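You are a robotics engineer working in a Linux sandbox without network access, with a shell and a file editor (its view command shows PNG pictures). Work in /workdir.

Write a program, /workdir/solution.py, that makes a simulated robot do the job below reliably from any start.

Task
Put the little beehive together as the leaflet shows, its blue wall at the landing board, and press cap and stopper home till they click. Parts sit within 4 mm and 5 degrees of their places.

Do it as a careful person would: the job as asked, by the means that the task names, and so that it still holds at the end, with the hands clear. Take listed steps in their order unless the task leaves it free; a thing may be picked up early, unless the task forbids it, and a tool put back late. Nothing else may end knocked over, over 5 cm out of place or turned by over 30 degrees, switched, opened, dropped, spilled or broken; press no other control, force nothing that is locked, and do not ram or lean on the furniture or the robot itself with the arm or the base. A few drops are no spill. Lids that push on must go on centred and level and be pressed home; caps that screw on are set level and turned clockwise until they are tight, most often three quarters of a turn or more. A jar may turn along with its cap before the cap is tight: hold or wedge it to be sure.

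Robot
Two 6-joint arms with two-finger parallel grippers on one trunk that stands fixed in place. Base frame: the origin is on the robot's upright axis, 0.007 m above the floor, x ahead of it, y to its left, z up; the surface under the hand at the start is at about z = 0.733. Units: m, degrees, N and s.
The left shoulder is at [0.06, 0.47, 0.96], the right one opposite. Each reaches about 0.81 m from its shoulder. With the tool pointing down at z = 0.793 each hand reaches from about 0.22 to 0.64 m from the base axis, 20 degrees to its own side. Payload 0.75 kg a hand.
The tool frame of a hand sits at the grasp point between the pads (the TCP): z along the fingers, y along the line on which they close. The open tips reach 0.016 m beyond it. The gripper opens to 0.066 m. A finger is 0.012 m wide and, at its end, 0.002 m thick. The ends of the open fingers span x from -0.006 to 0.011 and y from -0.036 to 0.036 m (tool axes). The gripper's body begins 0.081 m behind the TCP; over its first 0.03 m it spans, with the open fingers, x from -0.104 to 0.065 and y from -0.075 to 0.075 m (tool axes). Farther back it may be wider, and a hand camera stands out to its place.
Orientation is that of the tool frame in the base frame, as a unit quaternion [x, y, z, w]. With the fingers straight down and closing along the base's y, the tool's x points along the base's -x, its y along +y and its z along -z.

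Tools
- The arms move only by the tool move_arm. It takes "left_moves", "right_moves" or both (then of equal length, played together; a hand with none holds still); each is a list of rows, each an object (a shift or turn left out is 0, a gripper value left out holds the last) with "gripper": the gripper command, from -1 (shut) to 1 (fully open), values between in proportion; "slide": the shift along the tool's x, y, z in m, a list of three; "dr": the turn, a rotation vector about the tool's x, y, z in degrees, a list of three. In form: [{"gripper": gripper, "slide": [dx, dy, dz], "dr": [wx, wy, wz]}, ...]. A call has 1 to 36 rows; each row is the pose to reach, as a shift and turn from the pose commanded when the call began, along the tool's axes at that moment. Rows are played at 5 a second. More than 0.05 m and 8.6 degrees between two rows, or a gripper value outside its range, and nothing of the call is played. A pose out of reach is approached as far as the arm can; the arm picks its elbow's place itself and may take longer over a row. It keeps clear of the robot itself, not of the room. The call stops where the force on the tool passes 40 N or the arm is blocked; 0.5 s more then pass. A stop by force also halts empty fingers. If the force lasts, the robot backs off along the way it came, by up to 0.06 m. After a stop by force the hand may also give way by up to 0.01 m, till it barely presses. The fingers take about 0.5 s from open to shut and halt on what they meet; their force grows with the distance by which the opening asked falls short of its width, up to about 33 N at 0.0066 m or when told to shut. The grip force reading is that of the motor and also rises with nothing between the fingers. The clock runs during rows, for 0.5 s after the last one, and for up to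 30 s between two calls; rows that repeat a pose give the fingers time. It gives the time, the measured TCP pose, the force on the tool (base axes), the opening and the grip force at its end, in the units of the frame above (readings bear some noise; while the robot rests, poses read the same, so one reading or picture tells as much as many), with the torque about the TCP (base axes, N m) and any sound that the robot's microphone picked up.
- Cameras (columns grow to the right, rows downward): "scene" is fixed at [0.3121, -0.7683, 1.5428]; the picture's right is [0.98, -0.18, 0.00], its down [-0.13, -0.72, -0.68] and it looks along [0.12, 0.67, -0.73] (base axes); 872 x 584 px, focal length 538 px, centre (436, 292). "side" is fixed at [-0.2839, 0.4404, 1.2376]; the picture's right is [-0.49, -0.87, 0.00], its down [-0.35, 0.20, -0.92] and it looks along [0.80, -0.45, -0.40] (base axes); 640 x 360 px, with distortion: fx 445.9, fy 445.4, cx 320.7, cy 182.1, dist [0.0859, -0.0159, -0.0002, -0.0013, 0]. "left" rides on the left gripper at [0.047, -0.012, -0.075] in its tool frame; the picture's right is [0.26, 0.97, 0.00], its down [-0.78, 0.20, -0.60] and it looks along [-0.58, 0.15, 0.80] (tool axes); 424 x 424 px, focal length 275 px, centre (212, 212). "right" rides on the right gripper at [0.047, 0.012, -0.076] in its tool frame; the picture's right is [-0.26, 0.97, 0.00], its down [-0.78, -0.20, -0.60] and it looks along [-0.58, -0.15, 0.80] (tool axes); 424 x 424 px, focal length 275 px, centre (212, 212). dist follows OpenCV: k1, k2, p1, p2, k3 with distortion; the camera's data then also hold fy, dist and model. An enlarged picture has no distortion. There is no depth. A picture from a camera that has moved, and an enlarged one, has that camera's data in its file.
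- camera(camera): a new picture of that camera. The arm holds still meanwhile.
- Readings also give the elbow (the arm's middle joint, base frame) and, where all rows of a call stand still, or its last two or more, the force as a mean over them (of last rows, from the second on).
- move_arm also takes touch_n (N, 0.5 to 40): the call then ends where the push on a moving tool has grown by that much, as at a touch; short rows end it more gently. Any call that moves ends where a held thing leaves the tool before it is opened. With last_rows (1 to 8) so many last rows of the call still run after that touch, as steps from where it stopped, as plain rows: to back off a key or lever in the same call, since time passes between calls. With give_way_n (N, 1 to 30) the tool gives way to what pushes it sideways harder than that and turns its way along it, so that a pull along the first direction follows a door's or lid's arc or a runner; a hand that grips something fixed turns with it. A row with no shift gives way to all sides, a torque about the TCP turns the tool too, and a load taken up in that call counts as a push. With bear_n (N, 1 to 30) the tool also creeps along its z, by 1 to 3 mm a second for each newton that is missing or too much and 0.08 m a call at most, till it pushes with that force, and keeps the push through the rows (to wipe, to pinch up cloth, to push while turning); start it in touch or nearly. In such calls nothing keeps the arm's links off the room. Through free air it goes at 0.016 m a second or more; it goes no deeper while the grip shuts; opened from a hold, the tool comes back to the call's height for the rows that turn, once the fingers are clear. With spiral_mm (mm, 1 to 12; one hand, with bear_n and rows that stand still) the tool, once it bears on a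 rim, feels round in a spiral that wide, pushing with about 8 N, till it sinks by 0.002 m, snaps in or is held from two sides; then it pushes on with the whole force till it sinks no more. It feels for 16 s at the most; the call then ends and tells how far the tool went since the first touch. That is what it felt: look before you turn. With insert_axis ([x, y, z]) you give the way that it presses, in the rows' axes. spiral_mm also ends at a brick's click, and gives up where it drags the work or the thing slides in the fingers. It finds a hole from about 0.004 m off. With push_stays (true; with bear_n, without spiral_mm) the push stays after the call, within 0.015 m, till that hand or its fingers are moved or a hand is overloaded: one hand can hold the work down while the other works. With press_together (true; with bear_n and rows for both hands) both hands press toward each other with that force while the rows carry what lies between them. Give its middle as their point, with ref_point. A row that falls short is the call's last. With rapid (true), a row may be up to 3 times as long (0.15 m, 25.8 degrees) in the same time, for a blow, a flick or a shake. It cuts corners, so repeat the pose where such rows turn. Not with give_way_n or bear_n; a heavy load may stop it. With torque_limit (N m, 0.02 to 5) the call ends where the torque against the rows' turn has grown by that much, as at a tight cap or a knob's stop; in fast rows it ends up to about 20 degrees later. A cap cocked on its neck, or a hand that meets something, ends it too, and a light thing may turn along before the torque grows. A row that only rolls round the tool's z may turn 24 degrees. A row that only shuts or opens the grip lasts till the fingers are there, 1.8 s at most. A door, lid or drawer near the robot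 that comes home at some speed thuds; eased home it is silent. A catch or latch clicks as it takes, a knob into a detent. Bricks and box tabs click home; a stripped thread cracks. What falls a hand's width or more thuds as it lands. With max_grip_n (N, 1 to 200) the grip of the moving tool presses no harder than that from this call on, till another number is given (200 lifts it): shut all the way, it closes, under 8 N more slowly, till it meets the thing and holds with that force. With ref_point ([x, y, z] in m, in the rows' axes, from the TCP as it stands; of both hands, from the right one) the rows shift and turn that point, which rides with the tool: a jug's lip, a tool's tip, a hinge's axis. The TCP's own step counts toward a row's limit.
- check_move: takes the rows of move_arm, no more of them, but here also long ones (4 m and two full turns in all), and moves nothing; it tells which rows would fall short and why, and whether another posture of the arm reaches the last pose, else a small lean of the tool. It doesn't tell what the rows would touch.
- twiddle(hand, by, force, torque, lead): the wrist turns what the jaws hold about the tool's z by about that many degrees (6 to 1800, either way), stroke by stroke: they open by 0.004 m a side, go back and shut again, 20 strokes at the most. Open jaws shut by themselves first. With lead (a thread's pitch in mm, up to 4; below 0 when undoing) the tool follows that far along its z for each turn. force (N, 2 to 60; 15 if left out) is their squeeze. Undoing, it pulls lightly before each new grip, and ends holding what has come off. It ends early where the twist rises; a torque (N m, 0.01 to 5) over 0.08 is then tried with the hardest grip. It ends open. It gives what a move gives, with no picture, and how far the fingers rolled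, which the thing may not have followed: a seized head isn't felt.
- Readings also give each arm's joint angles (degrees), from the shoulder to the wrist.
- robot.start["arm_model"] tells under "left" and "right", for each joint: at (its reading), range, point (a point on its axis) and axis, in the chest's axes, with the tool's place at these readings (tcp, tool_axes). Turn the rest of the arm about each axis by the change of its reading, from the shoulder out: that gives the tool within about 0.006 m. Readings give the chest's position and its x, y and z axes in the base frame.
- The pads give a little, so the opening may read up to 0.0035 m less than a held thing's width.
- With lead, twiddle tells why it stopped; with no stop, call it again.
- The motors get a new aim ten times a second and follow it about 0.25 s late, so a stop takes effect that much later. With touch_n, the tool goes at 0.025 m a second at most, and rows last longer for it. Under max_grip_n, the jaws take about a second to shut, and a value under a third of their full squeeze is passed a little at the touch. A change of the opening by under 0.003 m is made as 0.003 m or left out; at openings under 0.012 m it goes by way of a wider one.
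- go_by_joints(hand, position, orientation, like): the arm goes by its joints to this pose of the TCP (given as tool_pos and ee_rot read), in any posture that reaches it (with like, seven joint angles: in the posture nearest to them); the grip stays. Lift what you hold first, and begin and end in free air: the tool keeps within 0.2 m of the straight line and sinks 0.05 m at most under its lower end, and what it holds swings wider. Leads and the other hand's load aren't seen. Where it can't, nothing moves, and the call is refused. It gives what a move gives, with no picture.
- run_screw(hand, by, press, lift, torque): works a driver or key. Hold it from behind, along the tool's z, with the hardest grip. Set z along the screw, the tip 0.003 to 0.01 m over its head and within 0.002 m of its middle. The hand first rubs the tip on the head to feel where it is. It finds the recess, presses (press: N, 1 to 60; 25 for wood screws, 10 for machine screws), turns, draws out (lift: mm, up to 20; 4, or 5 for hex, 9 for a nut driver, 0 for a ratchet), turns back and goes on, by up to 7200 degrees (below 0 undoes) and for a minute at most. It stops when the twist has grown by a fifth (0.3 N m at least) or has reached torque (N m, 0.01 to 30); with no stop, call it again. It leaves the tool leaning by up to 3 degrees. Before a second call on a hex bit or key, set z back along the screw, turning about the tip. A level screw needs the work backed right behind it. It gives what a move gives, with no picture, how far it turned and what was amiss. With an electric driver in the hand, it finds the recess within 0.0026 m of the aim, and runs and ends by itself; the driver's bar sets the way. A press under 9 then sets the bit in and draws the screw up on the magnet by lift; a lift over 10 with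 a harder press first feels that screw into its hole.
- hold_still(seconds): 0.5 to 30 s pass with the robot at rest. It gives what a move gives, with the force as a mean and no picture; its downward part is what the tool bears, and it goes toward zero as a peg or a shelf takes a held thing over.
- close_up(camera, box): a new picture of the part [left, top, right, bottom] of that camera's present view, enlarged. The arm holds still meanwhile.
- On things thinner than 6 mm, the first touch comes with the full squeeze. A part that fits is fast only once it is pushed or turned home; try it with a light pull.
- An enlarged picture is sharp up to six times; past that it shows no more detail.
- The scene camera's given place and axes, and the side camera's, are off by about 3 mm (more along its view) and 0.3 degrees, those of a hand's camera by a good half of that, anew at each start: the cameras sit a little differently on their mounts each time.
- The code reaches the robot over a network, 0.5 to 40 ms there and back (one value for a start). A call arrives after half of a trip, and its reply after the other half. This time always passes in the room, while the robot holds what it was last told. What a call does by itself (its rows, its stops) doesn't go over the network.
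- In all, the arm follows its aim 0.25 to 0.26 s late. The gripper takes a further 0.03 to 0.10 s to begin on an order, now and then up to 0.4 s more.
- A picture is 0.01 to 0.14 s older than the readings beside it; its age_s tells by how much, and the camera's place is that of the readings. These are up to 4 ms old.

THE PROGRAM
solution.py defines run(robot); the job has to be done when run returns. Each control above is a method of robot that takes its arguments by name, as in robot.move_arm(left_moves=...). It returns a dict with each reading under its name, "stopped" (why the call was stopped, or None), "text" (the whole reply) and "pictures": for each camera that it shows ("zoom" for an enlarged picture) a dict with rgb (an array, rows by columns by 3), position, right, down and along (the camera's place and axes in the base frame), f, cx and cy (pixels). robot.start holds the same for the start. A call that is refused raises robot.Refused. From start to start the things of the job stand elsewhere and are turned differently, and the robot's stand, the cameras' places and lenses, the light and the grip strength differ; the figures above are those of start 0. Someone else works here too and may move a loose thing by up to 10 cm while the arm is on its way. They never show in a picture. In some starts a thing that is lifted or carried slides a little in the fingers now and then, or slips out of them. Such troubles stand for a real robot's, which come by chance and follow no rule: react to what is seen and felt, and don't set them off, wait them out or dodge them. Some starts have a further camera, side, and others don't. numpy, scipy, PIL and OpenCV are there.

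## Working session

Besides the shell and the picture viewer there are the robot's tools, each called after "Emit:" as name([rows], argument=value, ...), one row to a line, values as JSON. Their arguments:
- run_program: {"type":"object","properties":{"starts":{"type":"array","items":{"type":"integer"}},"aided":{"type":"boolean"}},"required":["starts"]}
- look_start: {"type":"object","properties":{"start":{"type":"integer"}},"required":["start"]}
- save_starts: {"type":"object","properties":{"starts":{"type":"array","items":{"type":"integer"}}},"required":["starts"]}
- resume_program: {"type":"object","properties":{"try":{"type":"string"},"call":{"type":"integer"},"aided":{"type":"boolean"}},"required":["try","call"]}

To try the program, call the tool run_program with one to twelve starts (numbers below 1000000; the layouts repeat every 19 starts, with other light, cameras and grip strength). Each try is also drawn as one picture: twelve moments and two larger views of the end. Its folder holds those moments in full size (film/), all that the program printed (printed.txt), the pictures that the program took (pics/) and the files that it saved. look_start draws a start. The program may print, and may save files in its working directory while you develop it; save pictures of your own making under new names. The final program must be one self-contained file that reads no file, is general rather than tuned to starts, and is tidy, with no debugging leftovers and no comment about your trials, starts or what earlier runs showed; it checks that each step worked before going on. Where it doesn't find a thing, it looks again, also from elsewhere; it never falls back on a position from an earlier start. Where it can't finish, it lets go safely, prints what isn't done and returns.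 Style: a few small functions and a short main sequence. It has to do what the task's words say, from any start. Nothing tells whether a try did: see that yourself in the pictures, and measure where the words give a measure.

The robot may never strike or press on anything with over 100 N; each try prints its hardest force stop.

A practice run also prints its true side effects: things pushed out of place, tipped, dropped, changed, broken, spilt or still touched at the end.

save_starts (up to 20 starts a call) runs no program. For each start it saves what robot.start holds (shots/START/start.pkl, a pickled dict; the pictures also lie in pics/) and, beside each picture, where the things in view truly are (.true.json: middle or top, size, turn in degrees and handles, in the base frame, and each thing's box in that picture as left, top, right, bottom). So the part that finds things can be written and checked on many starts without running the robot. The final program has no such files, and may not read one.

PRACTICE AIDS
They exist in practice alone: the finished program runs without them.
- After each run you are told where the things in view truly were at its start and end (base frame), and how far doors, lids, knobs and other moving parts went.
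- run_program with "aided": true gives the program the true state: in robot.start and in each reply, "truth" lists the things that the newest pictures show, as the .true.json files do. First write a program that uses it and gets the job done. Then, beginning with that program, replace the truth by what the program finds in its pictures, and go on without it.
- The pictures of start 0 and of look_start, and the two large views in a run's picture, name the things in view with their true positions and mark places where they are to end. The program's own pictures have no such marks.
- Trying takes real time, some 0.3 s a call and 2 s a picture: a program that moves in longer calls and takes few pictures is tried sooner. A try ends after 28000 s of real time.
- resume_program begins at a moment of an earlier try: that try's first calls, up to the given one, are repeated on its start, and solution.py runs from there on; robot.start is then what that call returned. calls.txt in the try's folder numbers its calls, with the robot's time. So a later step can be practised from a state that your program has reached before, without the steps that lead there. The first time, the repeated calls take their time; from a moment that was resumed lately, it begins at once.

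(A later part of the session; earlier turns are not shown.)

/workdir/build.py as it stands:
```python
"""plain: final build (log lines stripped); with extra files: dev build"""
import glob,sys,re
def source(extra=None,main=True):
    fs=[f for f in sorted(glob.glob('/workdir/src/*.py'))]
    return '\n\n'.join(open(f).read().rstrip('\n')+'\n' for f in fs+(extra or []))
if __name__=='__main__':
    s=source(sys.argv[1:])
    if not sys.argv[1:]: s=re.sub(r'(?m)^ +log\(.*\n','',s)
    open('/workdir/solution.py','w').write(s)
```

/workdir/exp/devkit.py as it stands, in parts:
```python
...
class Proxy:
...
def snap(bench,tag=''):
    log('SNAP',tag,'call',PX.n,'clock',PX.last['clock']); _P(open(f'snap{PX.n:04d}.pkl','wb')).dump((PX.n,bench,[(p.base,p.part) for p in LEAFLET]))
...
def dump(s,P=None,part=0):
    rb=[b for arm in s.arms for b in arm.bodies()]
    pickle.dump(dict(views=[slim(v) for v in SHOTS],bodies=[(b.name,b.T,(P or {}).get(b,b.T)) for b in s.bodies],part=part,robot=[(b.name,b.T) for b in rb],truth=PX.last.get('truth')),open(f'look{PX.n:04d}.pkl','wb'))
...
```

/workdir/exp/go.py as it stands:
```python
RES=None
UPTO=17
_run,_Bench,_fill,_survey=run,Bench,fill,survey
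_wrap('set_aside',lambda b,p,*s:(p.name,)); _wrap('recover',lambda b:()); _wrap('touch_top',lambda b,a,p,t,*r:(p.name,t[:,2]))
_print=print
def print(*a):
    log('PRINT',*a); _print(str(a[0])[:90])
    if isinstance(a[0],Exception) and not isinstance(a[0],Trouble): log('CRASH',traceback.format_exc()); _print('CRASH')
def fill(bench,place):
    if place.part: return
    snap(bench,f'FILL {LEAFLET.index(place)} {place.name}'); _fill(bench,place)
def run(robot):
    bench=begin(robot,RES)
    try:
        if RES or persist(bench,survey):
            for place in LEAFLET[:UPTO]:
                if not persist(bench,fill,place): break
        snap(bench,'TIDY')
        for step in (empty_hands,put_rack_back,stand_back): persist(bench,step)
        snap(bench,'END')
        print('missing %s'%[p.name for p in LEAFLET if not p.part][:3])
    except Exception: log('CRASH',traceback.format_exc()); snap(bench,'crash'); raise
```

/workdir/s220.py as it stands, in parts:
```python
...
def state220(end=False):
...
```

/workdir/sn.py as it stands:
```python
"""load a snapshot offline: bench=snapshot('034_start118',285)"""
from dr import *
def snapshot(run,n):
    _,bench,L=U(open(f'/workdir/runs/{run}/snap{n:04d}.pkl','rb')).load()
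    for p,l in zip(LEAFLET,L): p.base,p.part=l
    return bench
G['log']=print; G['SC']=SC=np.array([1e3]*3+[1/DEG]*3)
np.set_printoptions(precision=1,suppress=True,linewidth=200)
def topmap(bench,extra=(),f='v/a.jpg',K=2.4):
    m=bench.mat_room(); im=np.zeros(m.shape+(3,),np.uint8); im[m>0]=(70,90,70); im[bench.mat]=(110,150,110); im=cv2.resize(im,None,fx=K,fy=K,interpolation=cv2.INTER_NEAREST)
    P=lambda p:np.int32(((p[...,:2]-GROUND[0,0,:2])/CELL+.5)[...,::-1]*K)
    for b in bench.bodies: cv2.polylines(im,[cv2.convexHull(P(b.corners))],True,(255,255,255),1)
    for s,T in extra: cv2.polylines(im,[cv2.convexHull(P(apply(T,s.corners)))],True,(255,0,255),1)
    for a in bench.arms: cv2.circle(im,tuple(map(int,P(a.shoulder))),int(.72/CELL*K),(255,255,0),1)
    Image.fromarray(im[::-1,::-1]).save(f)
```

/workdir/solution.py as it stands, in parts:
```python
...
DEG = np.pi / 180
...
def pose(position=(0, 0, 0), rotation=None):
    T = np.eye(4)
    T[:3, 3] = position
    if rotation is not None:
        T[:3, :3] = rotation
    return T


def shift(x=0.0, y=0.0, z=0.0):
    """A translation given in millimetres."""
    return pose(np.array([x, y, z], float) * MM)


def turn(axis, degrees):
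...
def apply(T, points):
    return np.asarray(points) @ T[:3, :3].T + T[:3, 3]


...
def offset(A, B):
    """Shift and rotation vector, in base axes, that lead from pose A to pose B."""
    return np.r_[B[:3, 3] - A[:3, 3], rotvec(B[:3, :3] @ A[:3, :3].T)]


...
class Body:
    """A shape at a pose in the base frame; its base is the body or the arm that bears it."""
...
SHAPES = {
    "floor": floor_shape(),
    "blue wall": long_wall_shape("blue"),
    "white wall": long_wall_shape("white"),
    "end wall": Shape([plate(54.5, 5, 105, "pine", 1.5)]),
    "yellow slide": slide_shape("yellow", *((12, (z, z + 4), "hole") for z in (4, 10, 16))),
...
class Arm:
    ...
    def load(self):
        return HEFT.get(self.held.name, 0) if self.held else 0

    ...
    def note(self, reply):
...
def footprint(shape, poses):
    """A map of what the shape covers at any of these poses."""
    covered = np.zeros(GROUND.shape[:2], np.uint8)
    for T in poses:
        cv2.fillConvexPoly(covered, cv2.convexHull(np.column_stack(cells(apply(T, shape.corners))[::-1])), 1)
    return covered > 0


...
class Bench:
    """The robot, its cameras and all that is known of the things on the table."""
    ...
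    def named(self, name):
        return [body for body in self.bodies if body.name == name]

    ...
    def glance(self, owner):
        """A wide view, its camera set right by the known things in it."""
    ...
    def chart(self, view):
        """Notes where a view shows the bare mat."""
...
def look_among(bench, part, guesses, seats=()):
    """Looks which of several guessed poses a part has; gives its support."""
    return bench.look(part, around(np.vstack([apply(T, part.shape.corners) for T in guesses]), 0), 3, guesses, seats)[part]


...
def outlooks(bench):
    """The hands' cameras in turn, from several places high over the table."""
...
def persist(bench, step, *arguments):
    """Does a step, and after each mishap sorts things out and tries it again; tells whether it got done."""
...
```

```bash
cd /workdir && export OMP_NUM_THREADS=1 OPENBLAS_NUM_THREADS=1; cat > /tmp/g.py <<'E'
from s220 import *
b=state220(1); pickle.dump([(x.name,x.T,x.base and x.base.name) for x in b.bodies],open('/workdir/v/s220.pkl','wb'))
E
PYTHONPATH=$PYTHONPATH:/workdir python3 /tmp/g.py; cat > exp/jam.py <<'E'
def run(robot):
    global PX
    PX=Proxy(robot); PX.start=pickle.load(open('/workdir/shots/220/start.pkl','rb')); bench=Bench(PX)
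    for arm in bench.arms: arm.note(robot.start); arm.aim=arm.read
    for arm in bench.arms:
        r=PX.go_by_joints(hand=arm.side,position=(arm.read[:3,3]+[.01,0,.01]).tolist(),orientation=Rotation.from_matrix(arm.read[:3,:3]).as_quat().tolist()); arm.aim=shift(10,0,10)@arm.read; arm.note(r)
    L=pickle.load(open('/workdir/v/s220.pkl','rb')); bench.bodies=[Body(n,SHAPES[n],T) for n,T,_ in L]; bench.table.T=shift(z=749.5)
    for x,l in zip(bench.bodies,L): x.base=bench.floor if l[2] else None
    rack,fr=bench.named('wall rack')[0],bench.named('frame rack')[0]; rack.home=pose(np.array([.766,.121,.7495]))@turn('z',-123)
    for x in (rack,fr,bench.named('holder')[0],bench.floor): look_among(bench,x,[shift(i,j)@x.T for i in(0,-8,8) for j in (0,-8,8)])
    bench.chart(bench.glance(bench))
    for arm in outlooks(bench): bench.chart(bench.glance(arm))
    for x in bench.bodies: bench.mat|=footprint(x.shape,[x.T])
    snap(bench,'TIDY'); f0=fr.T
    for step in (put_rack_back,stand_back): persist(bench,step)
    snap(bench,'END'); _print('rack',(rack.middle-apply(rack.home,rack.shape.middle))*1e3,offset(rack.home,rack.T)[5]/DEG,'frame rack',(fr.middle-apply(f0,fr.shape.middle))*1e3,offset(f0,fr.T)[5]/DEG)
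E
python3 build.py exp/devkit.py exp/go.py exp/jam.py
```

```text
(no output)
```

Emit:
resume_program(try="088_start220", call=2380)

```text
start 220: the program ran to its end; ended at 7743 s after 2614 calls; force stops 0; side effects: none; picture: runs/090_start220/film.png
truly, at the start (base frame, m): hive floor middle [0.594, -0.09, 0.817], turned -127.0 degrees; blue front wall middle [0.766, 0.121, 0.808], turned -123.0 degrees; white back wall middle [0.808, 0.093, 0.808], turned -123.0 degrees; end wall middle [0.728, 0.146, 0.808], turned -123.0 degrees; end wall middle [0.692, 0.169, 0.808], turned -123.0 degrees; yellow entrance slide middle [0.414, -0.212, 0.758], turned 126.0 degrees; green vent slide middle [0.528, 0.047, 0.753], turned 96.0 degrees; comb frame middle [0.671, 0.323, 0.798], turned -126.0 degrees; comb frame middle [0.645, 0.287, 0.798], turned -126.0 degrees; comb frame middle [0.619, 0.252, 0.798], turned -126.0 degrees; comb frame middle [0.593, 0.216, 0.798], turned -126.0 degrees; black feeder middle [0.566, 0.178, 0.798], turned -126.0 degrees; sugar slab middle [0.539, 0.141, 0.793], turned -126.0 degrees; crown board middle [0.243, -0.262, 0.761], turned -115.0 degrees; queen cage middle [0.383, 0.041, 0.784], turned 149.0 degrees; hive roof middle [0.413, -0.391, 0.783], turned -139.0 degrees
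truly, at the end (base frame, m): hive floor middle [0.413, -0.275, 0.817], turned -104.0 degrees; blue front wall middle [0.365, -0.263, 0.832], turned -104.0 degrees; white back wall middle [0.488, -0.293, 0.832], turned 76.0 degrees; end wall middle [0.451, -0.179, 0.832], turned 166.0 degrees; end wall middle [0.402, -0.376, 0.832], turned -14.0 degrees; yellow entrance slide middle [0.351, -0.259, 0.819], turned -104.0 degrees; green vent slide middle [0.502, -0.297, 0.819], turned 76.0 degrees; comb frame middle [0.445, -0.21, 0.832], turned -104.0 degrees; comb frame middle [0.419, -0.312, 0.832], turned -104.0 degrees; comb frame middle [0.435, -0.244, 0.832], turned -104.0 degrees; comb frame middle [0.427, -0.279, 0.832], turned 76.0 degrees; black feeder middle [0.411, -0.347, 0.832], turned -104.0 degrees; sugar slab middle [0.411, -0.348, 0.831], turned 76.0 degrees; crown board middle [0.427, -0.277, 0.886], turned -104.0 degrees; queen cage middle [0.431, -0.261, 0.862], turned 120.0 degrees; hive roof middle [0.427, -0.278, 0.906], turned -104.0 degrees
the fingers do not get round the wall rack
the fingers do not get round the wall rack
the fingers do not get round the wall rack
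the fingers do not get round the wall rack
The wall rack is not back where it stood.
rack [-23.2 -89.7  -2.5] 41.656008163221856 frame rack [0.4 0.1 0.1] 0.011331710973765695
```

```bash
cd /workdir && cp old/final_088.py solution.py; uptime; grep -E "drag plan|PINCH|stage|PRINT|SNAP|DRAGGED" runs/090_start220/log.txt | cut -c1-170 | head -60; sed -n '2378,2384p' runs/090_start220/calls.txt
```

```text
 10:30:30 up 14:45,  0 users,  load average: 0.19, 0.20, 0.32
[31 2069] SNAP TIDY call 31 clock 2355.1
[31 2072]    drag plan wall rack merit 156.9 from 796.5 [ 58.5  52.6 -42.1] 10 of 10 try 4 12871 []
[31 2072] PINCH left wall rack lean 0 at [-40.  -88.2  25. ] z [ 0.4  0.6 -0.7] y [-0.9  0.5  0. ] 0.0 q [-48.3  65.5  45.9  45.6  42.1 -70.2]
[51 2100] PRINT the fingers do not get round the wall rack
[376 4000]    drag plan wall rack merit 670.9 from 797.3 [42.3  4.3 -5.3] 3 of 3 try 14 11549 []
[376 4000] PINCH left wall rack lean 30 at [-40.  -96.5  12.3] z [ 0.5  0.4 -0.8] y [0.  0.9 0.5] 18.4 q [-44.5  61.3  56.6  30.9  25.7   5.7]
[397 4028] PRINT the fingers do not get round the wall rack
[760 5650]    drag plan wall rack merit 0.0 from 797.4 [ 59.1  78.5 -57.2] 5 of 13 try 0 14023 []
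[760 5650] PINCH left wall rack lean 0 at [-40.  -88.2  25. ] z [ 0.4  0.6 -0.7] y [-0.9  0.5  0. ] 0.0 q [-48.3  65.6  46.6  46.3  41.4 -71.1]
[789 5692]    stage [20.5  7.2 -8.2] went [ 2.2 -0.4 -0.4] footing 0.09 crept [-14.4  31.    0.9]
[798 5701]    DRAGGED [-33.7 -25.9  -0.9   0.    0.   20.7]
[798 5702]    drag plan wall rack merit 323.9 from 787.3 [ 64.9  22.5 -27.3] 7 of 7 try 4 10183 []
[798 5702] PINCH left wall rack lean 0 at [-40.  -88.2  25. ] z [ 0.4  0.6 -0.7] y [-0.9  0.5  0. ] 0.0 q [-48.   66.1  46.   45.8  41.  -70.1]
[824 5738]    stage [ 33.6  14.6 -16.5] went [12.4  2.5 -1.9] footing 0.09 crept [-16.9  31.2   3. ]
[833 5749]    DRAGGED [-51.7 -19.6  -0.2   0.    0.   25.3]
[833 5750]    drag plan wall rack merit 324.3 from 739.3 [ 51.5  21.6 -25. ] 6 of 6 try 10 8708 []
[833 5750] PINCH left wall rack lean 0 at [-40.  -88.2  25. ] z [ 0.4  0.6 -0.7] y [-0.9  0.5  0. ] 0.0 q [-46.2  66.5  45.2  44.   38.8 -65.9]
[862 5793]    stage [ 21.8  13.2 -13.5] went [ 0.3  0.1 -0.1] footing 0.09 crept [-42.7  64.2   2.6]
[873 5802]    DRAGGED [-51.5 -20.5   0.5   0.    0.   24.9]
[873 5803]    drag plan wall rack merit 263.0 from 735.9 [ 53.6  28.1 -29.6] 7 of 7 try 10 8474 []
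[873 5803] PINCH left wall rack lean 0 at [-40.  -88.2  25. ] z [ 0.4  0.6 -0.7] y [-0.9  0.5  0. ] 0.0 q [-46.1  66.   46.1  44.3  38.4 -66.1]
[891 5825] PRINT the fingers do not get round the wall rack
[1261 7372]    drag plan wall rack merit 400.2 from 737.2 [ 51.2  16.  -19.1] 5 of 5 try 10 8972 []
[1261 7372] PINCH left wall rack lean 0 at [-40.  -88.2  25. ] z [ 0.4  0.6 -0.7] y [-0.9  0.5  0. ] 0.0 q [-46.4  65.8  46.8  44.8  38.2 -66.9]
[1287 7413]    stage [20.9  5.6 -7.7] went [ 2.1 -0.6 -0.4] footing 0.09 crept [-14.3  32.7   7.3]
[1296 7423]    DRAGGED [-47.7 -15.7  -1.4   0.    0.   18.7]
[1296 7424]    drag plan wall rack merit 387.2 from 726.9 [ 48.8  16.3 -19.6] 5 of 5 try 8 7724 []
[1296 7424] PINCH left wall rack lean 0 at [-40.  -88.2  25. ] z [ 0.4  0.6 -0.7] y [-0.9  0.5  0. ] 0.0 q [-45.9  66.3  46.1  44.2  37.8 -65.8]
[1324 7472]    stage [18.8  7.5 -8.8] went [ 2.  -1.  -0.4] footing 0.09 crept [-14.3  32.7   5.8]
[1333 7482]    DRAGGED [-47.4 -17.2  -0.6   0.    0.   19.3]
[1333 7483]    drag plan wall rack merit 378.8 from 721.7 [ 47.4  16.4 -20.1] 5 of 5 try 9 7270 []
[1333 7483] PINCH left wall rack lean 0 at [-40.  -88.2  25. ] z [ 0.4  0.6 -0.7] y [-0.9  0.5  0. ] 0.0 q [-45.8  66.6  45.6  43.8  37.6 -65.1]
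[1363 7529]    stage [16.9  7.8 -8.7] went [-0.2  0.   0.1] footing 0.09 crept [-15.5  29.7   1.1]
[1372 7540]    DRAGGED [-47.3 -16.5  -0.1   0.    0.   20.1]
[1372 7542]    drag plan wall rack merit 388.3 from 721.1 [ 46.9  16.5 -19.3] 5 of 5 try 7 6967 []
[1372 7542] PINCH left wall rack lean 0 at [-40.  -88.2  25. ] z [ 0.4  0.6 -0.7] y [-0.9  0.5  0. ] 0.0 q [-45.8  66.6  45.6  43.8  37.6 -65. ]
[1398 7580]    stage [16.9  6.6 -7.8] went [-0.5 -0.6  0.1] footing 0.09 crept [-16.3  30.    1.4]
[1407 7590]    DRAGGED [-47.3 -15.5   0.7   0.    0.   19.3]
[1407 7592]    drag plan wall rack merit 172.1 from 720.6 [ 37.4  52.8 -36. ] 9 of 9 try 4 8557 []
[1407 7592] PINCH left wall rack lean 0 at [-40.  -88.2  25. ] z [ 0.4  0.6 -0.7] y [-0.9  0.5  0. ] 0.0 q [-45.8  66.2  46.2  44.1  37.4 -65.3]
[1434 7639]    stage [ 27.1  10.4 -12.8] went [ 2.6  1.6 -0.7] footing 0.09 crept [-12.7  31.9   1.3]
[1443 7652]    DRAGGED [-33.2 -52.5  -0.3   0.    0.   35. ]
[1443 7653]    drag plan wall rack merit 0.0 from 700.9 [ 31.8  77.5 -54. ] 3 of 12 try 1 10490 []
[1443 7653] PINCH left wall rack lean 0 at [-40.  -88.2  25. ] z [ 0.4  0.6 -0.7] y [-0.9  0.5  0. ] 0.0 q [-45.1  66.3  46.2  43.2  36.4 -63.5]
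[1471 7700]    stage [  1.4  19.4 -13.5] went [ 0.5 -0.2 -0. ] footing 0.09 crept [-46.7  38.7   6.9]
[1483 7711]    DRAGGED [ -1.7 -18.4   1.4   0.    0.   13.6]
[1483 7713]    drag plan wall rack merit 351.9 from 697.7 [ 42.9  17.4 -20.9] 5 of 5 try 8 7949 []
[1483 7713] PINCH left wall rack lean 0 at [-40.  -88.2  25. ] z [ 0.4  0.6 -0.7] y [-0.9  0.5  0. ] 0.0 q [-45.   66.   46.5  43.1  36.2 -63.3]
[1510 7752]    stage [12.5 10.1 -9.6] went [ 1.  -0.1  0. ] footing 0.09 crept [-38.4  46.4   2.8]
[1521 7763]    DRAGGED [-42.8 -17.1   2.1   0.    0.   21. ]
[1521 7764]    drag plan wall rack merit 312.5 from 698.8 [ 53.   18.9 -24.1] 6 of 6 try 8 8302 []
[1521 7764] PINCH left wall rack lean 0 at [-40.  -88.2  25. ] z [ 0.4  0.6 -0.7] y [-0.9  0.5  0. ] 0.0 q [-45.   65.7  46.6  43.   36.4 -63.2]
[1549 7801]    stage [ 22.   12.  -13.1] went [ 1.4  0.9 -0.4] footing 0.09 crept [-40.   63.3   8.7]
[1558 7811]    DRAGGED [-51.5 -17.6  -0.7   0.    0.   23.6]
[1558 7812]    drag plan wall rack merit 440.1 from 688.0 [ 38.6   9.4 -14.3] 4 of 4 try 8 8027 []
[1558 7812] PINCH left wall rack lean 0 at [-40.  -88.2  25. ] z [ 0.4  0.6 -0.7] y [-0.9  0.5  0. ] 0.0 q [-44.6  65.5  47.2  43.   35.6 -62.7]
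[1576 7836] PRINT the fingers do not get round the wall rack
[1944 9509]    drag plan wall rack merit 0.0 from 688.5 [ 42.   64.5 -45. ] 11 of 11 try 1 8624 []
[1944 9509] PINCH left wall rack lean 0 at [-40.  -88.2  25. ] z [ 0.4  0.6 -0.7] y [-0.9  0.5  0. ] 0.0 q [-44.8  65.3  47.8  43.4  35.5 -63.4]
[1976 9557]    stage [ 9.7 10.9 -9.6] went [0.2 0.1 0.1] footing 0.09 crept [-39.7  44.    3.5]
2378 2307.9 s close_up
2379 2308.0 s close_up
2380 2314.2 s move_arm
2381 2315.1 s go_by_joints
2382 2315.9 s go_by_joints
2383 2315.9 s close_up
2384 2316.0 s camera
```

```bash
cd /workdir && cp old/src_ctx22a/*.py src/ && python3 build.py && cmp solution.py old/final_088.py && echo same
```

```text
same
```

Emit:
run_program(starts=[226,227,228,229,230])

```text
start 226: the program ran to its end; ended at 1420 s after 1612 calls; force stops 0; side effects: none; picture: runs/091_start226/film.png
truly, at the start (base frame, m): hive floor middle [0.574, -0.161, 0.809], turned 96.0 degrees; blue front wall middle [0.588, 0.146, 0.8], turned -106.0 degrees; white back wall middle [0.636, 0.132, 0.8], turned -106.0 degrees; end wall middle [0.543, 0.159, 0.8], turned -106.0 degrees; end wall middle [0.503, 0.17, 0.8], turned -106.0 degrees; yellow entrance slide middle [0.328, 0.0, 0.745], turned 98.0 degrees; green vent slide middle [0.442, -0.209, 0.745], turned 15.0 degrees; comb frame middle [0.355, 0.291, 0.79], turned -90.0 degrees; comb frame middle [0.355, 0.247, 0.79], turned -90.0 degrees; comb frame middle [0.355, 0.203, 0.79], turned -90.0 degrees; comb frame middle [0.355, 0.159, 0.79], turned -90.0 degrees; black feeder middle [0.356, 0.112, 0.79], turned -90.0 degrees; sugar slab middle [0.356, 0.066, 0.785], turned -90.0 degrees; crown board middle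 [0.475, -0.467, 0.753], turned -92.0 degrees; queen cage middle [0.368, -0.214, 0.782], turned -87.0 degrees; hive roof middle [0.685, -0.47, 0.775], turned -177.0 degrees
truly, at the end (base frame, m): hive floor middle [0.497, -0.242, 0.809], turned 86.0 degrees; blue front wall middle [0.546, -0.245, 0.824], turned 85.0 degrees; white back wall middle [0.421, -0.236, 0.824], turned -95.0 degrees; end wall middle [0.476, -0.342, 0.824], turned -4.0 degrees; end wall middle [0.491, -0.14, 0.824], turned 176.0 degrees; yellow entrance slide middle [0.561, -0.246, 0.811], turned 85.0 degrees; green vent slide middle [0.406, -0.235, 0.811], turned -95.0 degrees; comb frame middle [0.485, -0.24, 0.824], turned -94.0 degrees; comb frame middle [0.481, -0.276, 0.824], turned -95.0 degrees; comb frame middle [0.486, -0.205, 0.824], turned 86.0 degrees; comb frame middle [0.479, -0.311, 0.824], turned -94.0 degrees; black feeder middle [0.49, -0.171, 0.824], turned 85.0 degrees; sugar slab middle [0.491, -0.17, 0.823], turned -95.0 degrees; crown board middle [0.484, -0.24, 0.878], turned 86.0 degrees; queen cage middle [0.483, -0.258, 0.854], turned 100.0 degrees; hive roof middle [0.484, -0.24, 0.898], turned -94.0 degrees
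stopped in row 6 (right hand): the held thing left the tool; the commanded pose is now the measured one
the cap has shifted in the fingers
The hive is put together.

start 227: the program ran to its end; ended at 1431 s after 1660 calls; force stops 0; side effects: none; picture: runs/091_start227/film.png
truly, at the start (base frame, m): hive floor middle [0.621, -0.067, 0.816], turned -80.0 degrees; blue front wall middle [0.625, 0.267, 0.807], turned -70.0 degrees; white back wall middle [0.672, 0.284, 0.807], turned -70.0 degrees; end wall middle [0.582, 0.251, 0.807], turned -70.0 degrees; end wall middle [0.542, 0.236, 0.807], turned -70.0 degrees; yellow entrance slide middle [0.372, 0.026, 0.767], turned 30.0 degrees; green vent slide middle [0.441, 0.061, 0.751], turned 43.0 degrees; comb frame middle [0.38, 0.356, 0.797], turned -80.0 degrees; comb frame middle [0.387, 0.313, 0.797], turned -80.0 degrees; comb frame middle [0.395, 0.27, 0.797], turned -80.0 degrees; comb frame middle [0.402, 0.226, 0.797], turned -80.0 degrees; black feeder middle [0.41, 0.18, 0.797], turned -80.0 degrees; sugar slab middle [0.418, 0.135, 0.792], turned -80.0 degrees; crown board middle [0.49, -0.385, 0.76], turned -68.0 degrees; queen cage middle [0.371, -0.031, 0.783], turned -132.0 degrees; hive roof middle [0.765, -0.422, 0.782], turned -103.0 degrees
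truly, at the end (base frame, m): hive floor middle [0.544, -0.333, 0.816], turned -135.0 degrees; blue front wall middle [0.509, -0.298, 0.831], turned -135.0 degrees; white back wall middle [0.599, -0.386, 0.831], turned 45.0 degrees; end wall middle [0.625, -0.27, 0.831], turned 135.0 degrees; end wall middle [0.482, -0.414, 0.831], turned -45.0 degrees; yellow entrance slide middle [0.498, -0.288, 0.818], turned -135.0 degrees; green vent slide middle [0.609, -0.396, 0.818], turned 45.0 degrees; comb frame middle [0.554, -0.343, 0.831], turned -135.0 degrees; comb frame middle [0.579, -0.317, 0.831], turned 45.0 degrees; comb frame middle [0.529, -0.366, 0.831], turned -134.0 degrees; comb frame middle [0.602, -0.291, 0.831], turned 45.0 degrees; black feeder middle [0.505, -0.392, 0.831], turned -135.0 degrees; sugar slab middle [0.505, -0.391, 0.83], turned -133.0 degrees; crown board middle [0.553, -0.343, 0.885], turned -135.0 degrees; queen cage middle [0.564, -0.33, 0.861], turned -130.0 degrees; hive roof middle [0.554, -0.343, 0.905], turned -135.0 degrees
the fingers do not get round the roof
the fingers do not get round the roof
stopped in row 10 (right hand): the held thing left the tool; the commanded pose is now the measured one
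The hive is put together.

start 228: the program ran to its end; ended at 1389 s after 1744 calls; force stops 0; side effects: none; picture: runs/091_start228/film.png
truly, at the start (base frame, m): hive floor middle [0.588, -0.032, 0.809], turned -81.0 degrees; blue front wall middle [0.584, 0.265, 0.8], turned -83.0 degrees; white back wall middle [0.634, 0.272, 0.8], turned -83.0 degrees; end wall middle [0.539, 0.26, 0.8], turned -83.0 degrees; end wall middle [0.497, 0.254, 0.8], turned -83.0 degrees; yellow entrance slide middle [0.432, -0.069, 0.76], turned -85.0 degrees; green vent slide middle [0.382, -0.2, 0.745], turned 178.0 degrees; comb frame middle [0.338, 0.377, 0.79], turned -81.0 degrees; comb frame middle [0.345, 0.333, 0.79], turned -81.0 degrees; comb frame middle [0.352, 0.29, 0.79], turned -81.0 degrees; comb frame middle [0.359, 0.247, 0.79], turned -81.0 degrees; black feeder middle [0.366, 0.2, 0.79], turned -81.0 degrees; sugar slab middle [0.373, 0.155, 0.785], turned -81.0 degrees; crown board middle [0.467, -0.388, 0.753], turned -95.0 degrees; queen cage middle [0.439, 0.104, 0.776], turned 11.0 degrees; hive roof middle [0.695, -0.36, 0.775], turned -91.0 degrees
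truly, at the end (base frame, m): hive floor middle [0.477, -0.304, 0.809], turned -89.0 degrees; blue front wall middle [0.428, -0.305, 0.824], turned -89.0 degrees; white back wall middle [0.553, -0.303, 0.824], turned 91.0 degrees; end wall middle [0.49, -0.203, 0.824], turned 1.0 degrees; end wall middle [0.491, -0.405, 0.824], turned 1.0 degrees; yellow entrance slide middle [0.413, -0.305, 0.811], turned -89.0 degrees; green vent slide middle [0.568, -0.303, 0.811], turned 91.0 degrees; comb frame middle [0.491, -0.304, 0.824], turned -89.0 degrees; comb frame middle [0.491, -0.269, 0.824], turned 91.0 degrees; comb frame middle [0.492, -0.339, 0.824], turned 91.0 degrees; comb frame middle [0.489, -0.234, 0.824], turned 90.0 degrees; black feeder middle [0.491, -0.374, 0.824], turned -89.0 degrees; sugar slab middle [0.493, -0.374, 0.823], turned -89.0 degrees; crown board middle [0.49, -0.304, 0.878], turned -89.0 degrees; queen cage middle [0.49, -0.287, 0.854], turned -40.0 degrees; hive roof middle [0.491, -0.303, 0.898], turned -89.0 degrees
the roof is not where it was
the roof is not where it was
the roof is not where it was
the roof is not as it seemed
The hive is put together.

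start 229: the program ran to its end; ended at 1471 s after 1854 calls; force stops 0; side effects: none; picture: runs/091_start229/film.png
truly, at the start (base frame, m): hive floor middle [0.597, 0.237, 0.814], turned -86.0 degrees; blue front wall middle [0.569, 0.512, 0.805], turned -70.0 degrees; white back wall middle [0.616, 0.529, 0.805], turned -70.0 degrees; end wall middle [0.526, 0.496, 0.805], turned -70.0 degrees; end wall middle [0.487, 0.482, 0.805], turned -70.0 degrees; yellow entrance slide middle [0.383, -0.024, 0.75], turned 63.0 degrees; green vent slide middle [0.479, 0.088, 0.75], turned -163.0 degrees; comb frame middle [0.299, 0.531, 0.795], turned -70.0 degrees; comb frame middle [0.314, 0.49, 0.795], turned -70.0 degrees; comb frame middle [0.329, 0.449, 0.795], turned -70.0 degrees; comb frame middle [0.345, 0.408, 0.795], turned -70.0 degrees; black feeder middle [0.361, 0.363, 0.795], turned -70.0 degrees; sugar slab middle [0.377, 0.32, 0.791], turned -70.0 degrees; crown board middle [0.471, -0.195, 0.758], turned -97.0 degrees; queen cage middle [0.457, 0.179, 0.782], turned 165.0 degrees; hive roof middle [0.646, -0.07, 0.781], turned -77.0 degrees
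truly, at the end (base frame, m): hive floor middle [0.483, 0.206, 0.814], turned -75.0 degrees; blue front wall middle [0.435, 0.192, 0.829], turned -75.0 degrees; white back wall middle [0.558, 0.225, 0.829], turned 105.0 degrees; end wall middle [0.471, 0.307, 0.829], turned 15.0 degrees; end wall middle [0.523, 0.111, 0.829], turned 15.0 degrees; yellow entrance slide middle [0.421, 0.188, 0.817], turned -75.0 degrees; green vent slide middle [0.572, 0.228, 0.817], turned 105.0 degrees; comb frame middle [0.496, 0.208, 0.829], turned -75.0 degrees; comb frame middle [0.488, 0.242, 0.829], turned 105.0 degrees; comb frame middle [0.506, 0.175, 0.829], turned -75.0 degrees; comb frame middle [0.478, 0.276, 0.829], turned 105.0 degrees; black feeder middle [0.515, 0.141, 0.829], turned -75.0 degrees; sugar slab middle [0.516, 0.14, 0.829], turned -75.0 degrees; crown board middle [0.497, 0.209, 0.883], turned -75.0 degrees; queen cage middle [0.492, 0.227, 0.86], turned -178.0 degrees; hive roof middle [0.497, 0.21, 0.904], turned -75.0 degrees
stopped in row 6 (left hand): the held thing left the tool; the commanded pose is now the measured one
the end wall has shifted in the fingers
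stopped in row 6 (left hand): the held thing left the tool; the commanded pose is now the measured one
the cap is not where it was
the stopper has shifted in the fingers
the stopper has shifted in the fingers
the stopper has shifted in the fingers
the stopper has shifted in the fingers
the stopper has shifted in the fingers
the stopper has shifted in the fingers
the stopper has shifted in the fingers
the stopper has shifted in the fingers
The hive is put together.

start 230: the program ran to its end; ended at 1254 s after 1526 calls; force stops 0; side effects: none; picture: runs/091_start230/film.png
truly, at the start (base frame, m): hive floor middle [0.547, -0.325, 0.81], turned 78.0 degrees; blue front wall middle [0.633, -0.023, 0.801], turned -88.0 degrees; white back wall middle [0.683, -0.022, 0.801], turned -88.0 degrees; end wall middle [0.587, -0.025, 0.801], turned -88.0 degrees; end wall middle [0.545, -0.026, 0.801], turned -88.0 degrees; yellow entrance slide middle [0.344, -0.403, 0.745], turned 160.0 degrees; green vent slide middle [0.415, -0.266, 0.745], turned -98.0 degrees; comb frame middle [0.407, 0.186, 0.791], turned -95.0 degrees; comb frame middle [0.403, 0.142, 0.791], turned -95.0 degrees; comb frame middle [0.4, 0.098, 0.791], turned -95.0 degrees; comb frame middle [0.396, 0.055, 0.791], turned -95.0 degrees; black feeder middle [0.392, 0.008, 0.791], turned -95.0 degrees; sugar slab middle [0.388, -0.038, 0.786], turned -95.0 degrees; crown board middle [0.336, -0.582, 0.754], turned -98.0 degrees; queen cage middle [0.472, -0.154, 0.777], turned 105.0 degrees; hive roof middle [0.527, -0.672, 0.776], turned -103.0 degrees
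truly, at the end (base frame, m): hive floor middle [0.555, -0.395, 0.81], turned 86.0 degrees; blue front wall middle [0.604, -0.398, 0.825], turned 86.0 degrees; white back wall middle [0.478, -0.389, 0.825], turned -94.0 degrees; end wall middle [0.534, -0.495, 0.825], turned 176.0 degrees; end wall middle [0.548, -0.293, 0.825], turned 176.0 degrees; yellow entrance slide middle [0.619, -0.398, 0.812], turned 86.0 degrees; green vent slide middle [0.464, -0.389, 0.812], turned -94.0 degrees; comb frame middle [0.537, -0.463, 0.825], turned -94.0 degrees; comb frame middle [0.543, -0.358, 0.825], turned -94.0 degrees; comb frame middle [0.539, -0.429, 0.825], turned -94.0 degrees; comb frame middle [0.542, -0.393, 0.825], turned -94.0 degrees; black feeder middle [0.546, -0.323, 0.825], turned -94.0 degrees; sugar slab middle [0.546, -0.322, 0.824], turned -94.0 degrees; crown board middle [0.54, -0.395, 0.879], turned 86.0 degrees; queen cage middle [0.539, -0.413, 0.855], turned 56.0 degrees; hive roof middle [0.542, -0.395, 0.899], turned 86.0 degrees
the right hand has met something
stopped in row 7 (right hand): the held thing left the tool; the commanded pose is now the measured one
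stopped in row 7 (right hand): the held thing left the tool; the commanded pose is now the measured one
The hive is put together.
```

```bash
cd /workdir && export OMP_NUM_THREADS=1 OPENBLAS_NUM_THREADS=1; cat caps.py; timeout 200 python3 top.py 091_start226:0.588,0.146,-106,0.8 091_start227:0.625,0.267,-70,0.807 091_start228:0.584,0.265,-83,0.8 091_start229:0.569,0.512,-70,0.805 091_start230:0.633,-0.023,-88,0.801; cp v/a.jpg v/racks.jpg; timeout 300 python3 caps.py 088_start22{0,1,2,3,4,5} 091_start2{26,27,28,29,30}
```

```text
"""caps.py RUN... : the last close views of cap and stopper"""
import sys,glob,numpy as np,cv2,re
from PIL import Image
tiles=[]
for run in sys.argv[1:]:
    P=sorted(glob.glob(f'runs/{run}/pics/*_zoom.png'),key=lambda p:-int(re.findall(r'(\d+)_zoom',p)[0]))[:400]
    for p in P:
        im=Image.open(p)
        if im.size[0]<im.size[1]*1.2: continue
        im=np.array(im.convert('RGB')); L=np.log(im[::3,::3].astype(np.float32)+10); a,b=L[...,0]-L[...,1],L[...,2]-L[...,1]
        if ((a>.35)&(b>0.0)).mean()>0.003 and ((a>.15)&(b<-.25)).mean()>.3: break
    t=cv2.resize(np.array(Image.open(p).convert('RGB')),(480,322)); cv2.putText(t,run[-3:]+' '+p.split('/')[-1],(5,20),0,.6,(255,255,0),2); tiles.append(t)
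while len(tiles)%3: tiles.append(tiles[0]*0)
Image.fromarray(np.vstack([np.hstack(tiles[i:i+3]) for i in range(0,len(tiles),3)])).save('v/a.jpg',quality=88)
091_start226 fit 0.68 shift 38 mm turn 12
091_start227 fit 1.00 shift 4 mm turn -2
091_start228 fit 1.00 shift 8 mm turn 0
091_start229 fit 0.04 shift 64 mm turn -58
091_start230 fit 0.60 shift 44 mm turn -16
```

View /workdir/v/racks.jpg

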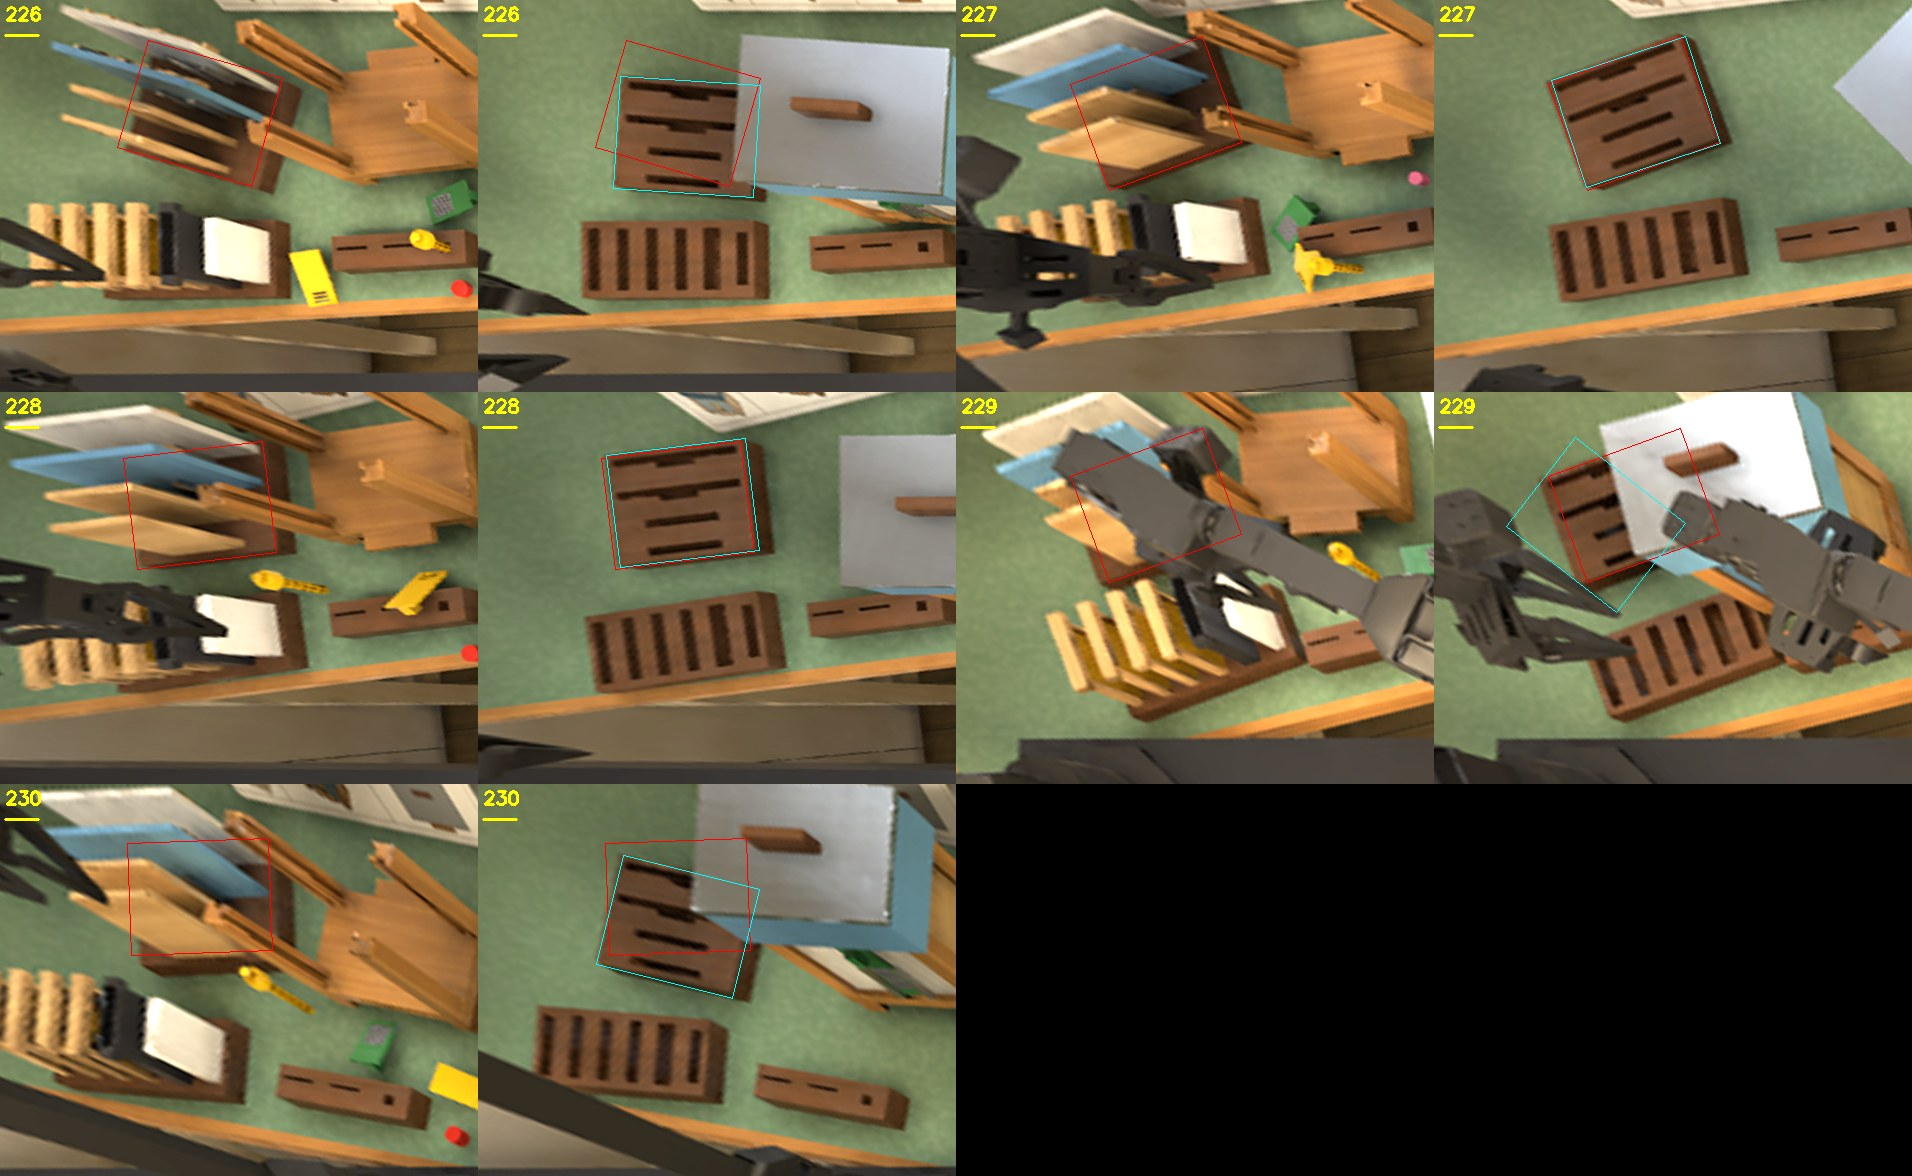

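View /workdir/v/a.jpg

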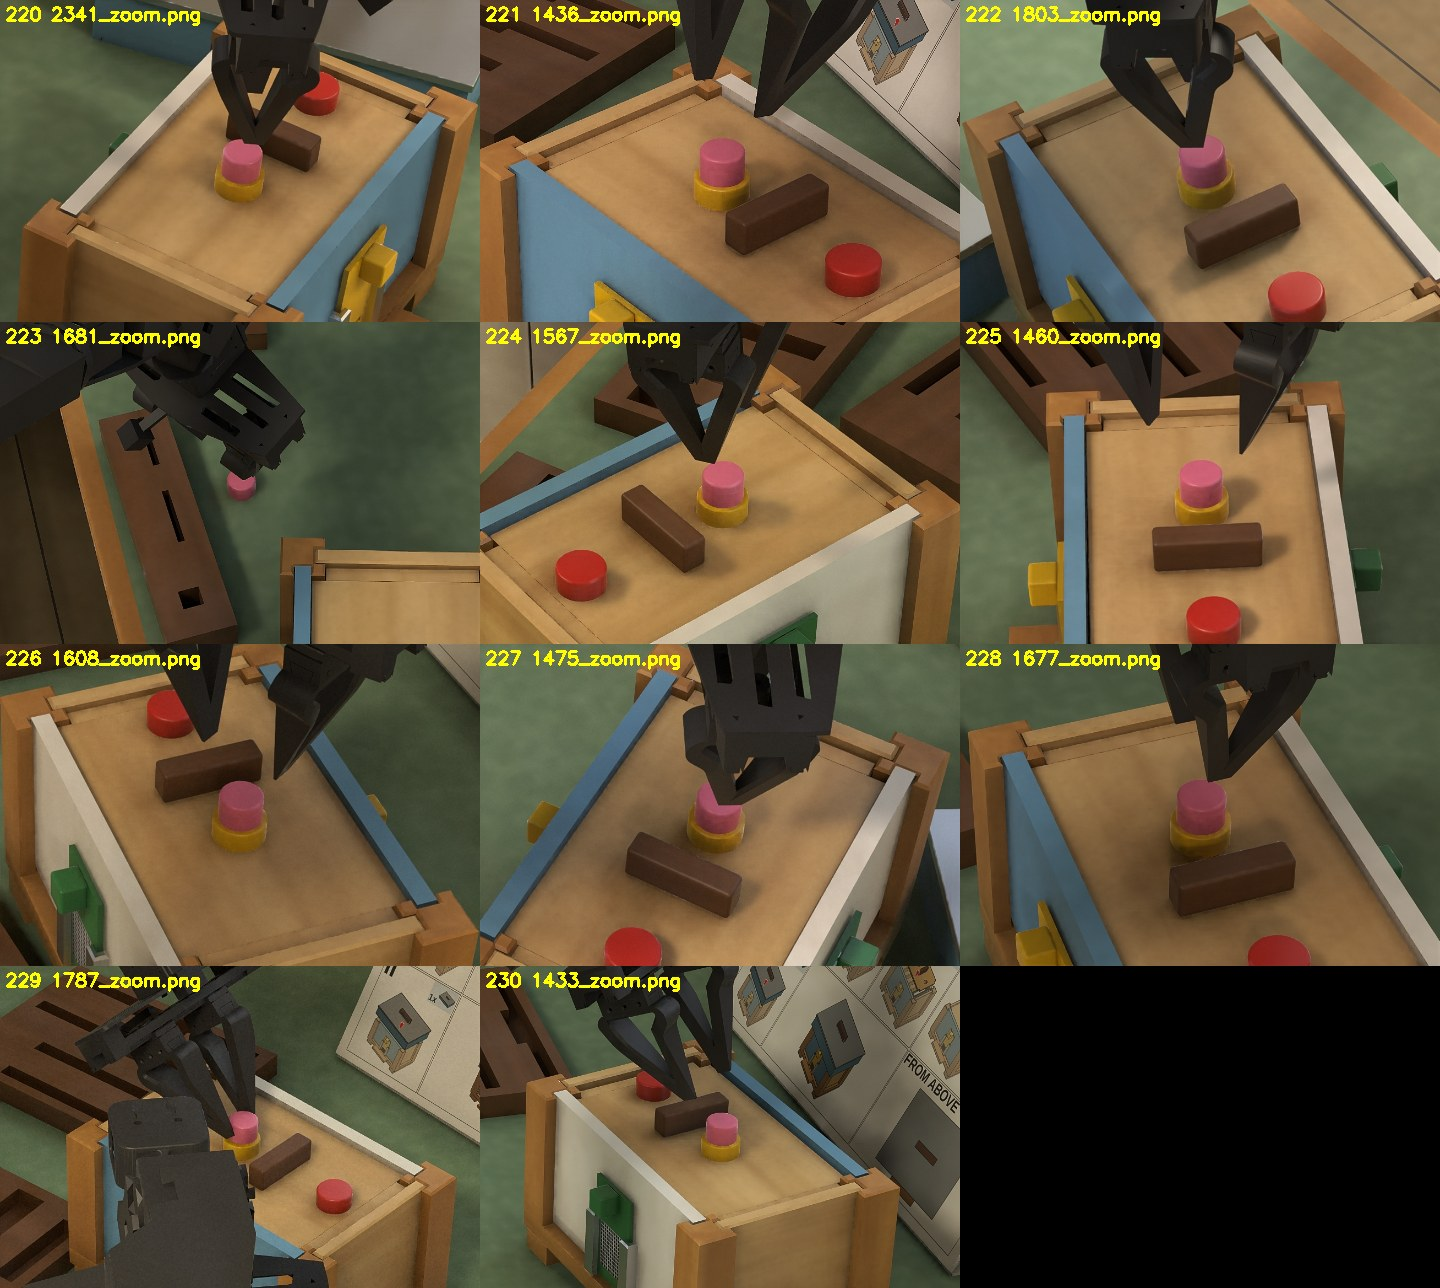

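```bash
cd /workdir && python3 - <<'E'
import glob,re,numpy as np,cv2
from PIL import Image
def picks(run,lo,hi,n):
    out=[]
    for k in range(hi,lo,-1):
        try: im=np.array(Image.open(f'runs/{run}/pics/{k}_zoom.png').convert('RGB'))
        except FileNotFoundError: continue
        L=np.log(im[::3,::3].astype(np.float32)+10); a,b=L[...,0]-L[...,1],L[...,2]-L[...,1]
        if im.shape[1]>im.shape[0]*1.2 and ((a>.35)&(b>0.02)).mean()>0.003:
            t=cv2.resize(im,(600,402)); cv2.putText(t,f'{run[-3:]} {k}',(5,20),0,.6,(255,255,0),2); out.append(t)
            if len(out)==n: break
    return out
Image.fromarray(np.hstack(picks('088_start223',1681,1900,2))).save('v/a.jpg',quality=88)
E
sed -n '/^def set_in/,$p' src/j_handling.py; grep -n "clicked" solution.py | cut -c1-150; cmp solution.py old/final_088.py && echo same; grep -n -i "truth\|pickle\|open(\|start [0-9]\|debug\|trial" solution.py
```

```text
def set_in(bench, arm, place):
    """Lowers the held part into its place, presses it home if it is one that clicks, and lets it go."""
    part, way = arm.held, Insertion(bench, arm, place)
    way.approach()
    way.enter()
    way.sink()
    if place.clicks:
        bear_down(arm, 27)
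    part.base, arm.thudded, attitude = place.base, False, arm.T[:3, :3]
    let_go(bench, arm, part)
    way.check()
    if place.clicks and not arm.clicked:
        touch_top(bench, arm, part, attitude)
        bear_down(arm, 36)
        arm.glide(shift(z=30) @ arm.T)
        way.check()
        arm.clicked |= abs(way.feet()[:, 2].mean()) < 0.6  # it lies as low as only a part that has snapped does
    log('   SEATED', part.name, (inv(way.seat) @ part.T)[:3, 3] * 1e3, offset(way.seat, part.T)[3:] / DEG, arm.clicked)
    if not place.holds(part) or place.clicks and not arm.clicked:
        raise Trouble(f"the {part.name} does not sit right")
741:        self.clicked = self.thudded = self.shut = False
771:        self.clicked |= "snap" in reply["text"] or "click" in reply["text"]
2075:        if arm.clicked or np.linalg.norm(arm.force) > limit:
2135:            if arm.clicked or self.feet()[:, 2].max() < mouth - chamfer and np.abs(self.feet()[:, :2]).max() < 4:
2147:            if arm.clicked or height < 1.2 * drop + 3 + 3 * self.place.clicks or beyond == 12:
2178:    if place.clicks and not arm.clicked:
2183:        arm.clicked |= abs(way.feet()[:, 2].mean()) < 0.6  # it lies as low as only a part that has snapped does
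2184:    if not place.holds(part) or place.clicks and not arm.clicked:
2869:        if arm.clicked:
2917:    if not place.holds(part) or place.clicks and not any(arm.clicked for arm in bench.arms):
2926:        arm.clicked = False
same
511:        trials = np.random.default_rng(0).normal(size=(draws, n)) * size
512:        steps = np.vstack([steps, trials[np.argsort(-merit(trials, np.maximum(blur, reach / 7)))[:draws // 16]]])
1461:    def pictures_of(self, trial, owner):
1463:        middle, view = apply(trial[0].T, self.shape.middle), self.views[-1]
1465:        worth = lambda picture: np.prod(agreement(picture, trial, self.bench.bodies))
1471:    def trial(self, T, owner, tilt=0):
1473:        trial, known = [Body(body.name, body.shape, T @ inv(self.body.T) @ body.T) for body in self.group], self.bench.bodies
1475:        play = Play(trial, spread((7, 7, doubt if tilt or len(self.views) == 1 else 1), (tilt, tilt, 6)), apply(T, self.shape.middle))
1477:            fit(self.views[-1:], trial, [play], known, (12, 9), 3)
1478:        zooms = self.pictures_of(trial, owner)
1482:        support = fit(zooms, trial, [play, *lenses], known, (24, 10, 5)).values()
1483:        (colour, shown), overall = [np.transpose([agreement(view, trial, known) for view in views]) + 1e-6
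1489:        sunk = trial[0].corners[:, 2].min() - apply(T, self.body.shape.corners)[:, 2].min()
1490:        return merit * np.exp(-(sunk / (3.4 * doubt * MM)) ** 4) * (1.6 if self.base_at(trial[0].T) else 1), trial[0].T, shown.sum()
1498:        """Adds trials in any attitude, and weighs all trials by how much of the views they explain."""
1501:        trial = lambda T, tilt: self.trial(min((T @ M for M in lookalikes(shape, True)), key=lambda T: apart(T, last)[1]), owner, tilt)
1503:        def weighed(trials):
1504:            scores = tumble.score(np.array([T for _, T, _ in trials]))
1506:            weights *= [1.1 - min(shape.radius, 0.07) * apart(T, last)[1] / 40 for _, T, _ in trials]
1507:            return [(merit * weight, T, seen) for (merit, T, seen), weight in zip(trials, weights)]
1512:        found = found + [trial(T, 7) for T in (*tumble.guesses(), *below)]
1514:        return weighed(found + [trial(best @ M, 5) for M in lookalikes(shape, False)])
1528:        found = [(0.0, body.T, 0.0), *(self.trial(T, owner) for T in starts)]
1529:        found += [self.trial(base.T @ seat, owner, 4 * len(self.last)) for base, seat in free_slots(bench, body.name)]
1531:            found.append(self.trial(max(found, key=first)[1] @ turn("z", 180), owner))
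Traceback (most recent call last):
  File "<stdin>", line 13, in <module>
    return _nx.concatenate(arrs, 1, dtype=dtype, casting=casting)
           ~~~~~~~~~~~~~~~^^^^^^^^^^^^^^^^^^^^^^^^^^^^^^^^^^^^^^^
ValueError: need at least one array to concatenate
```

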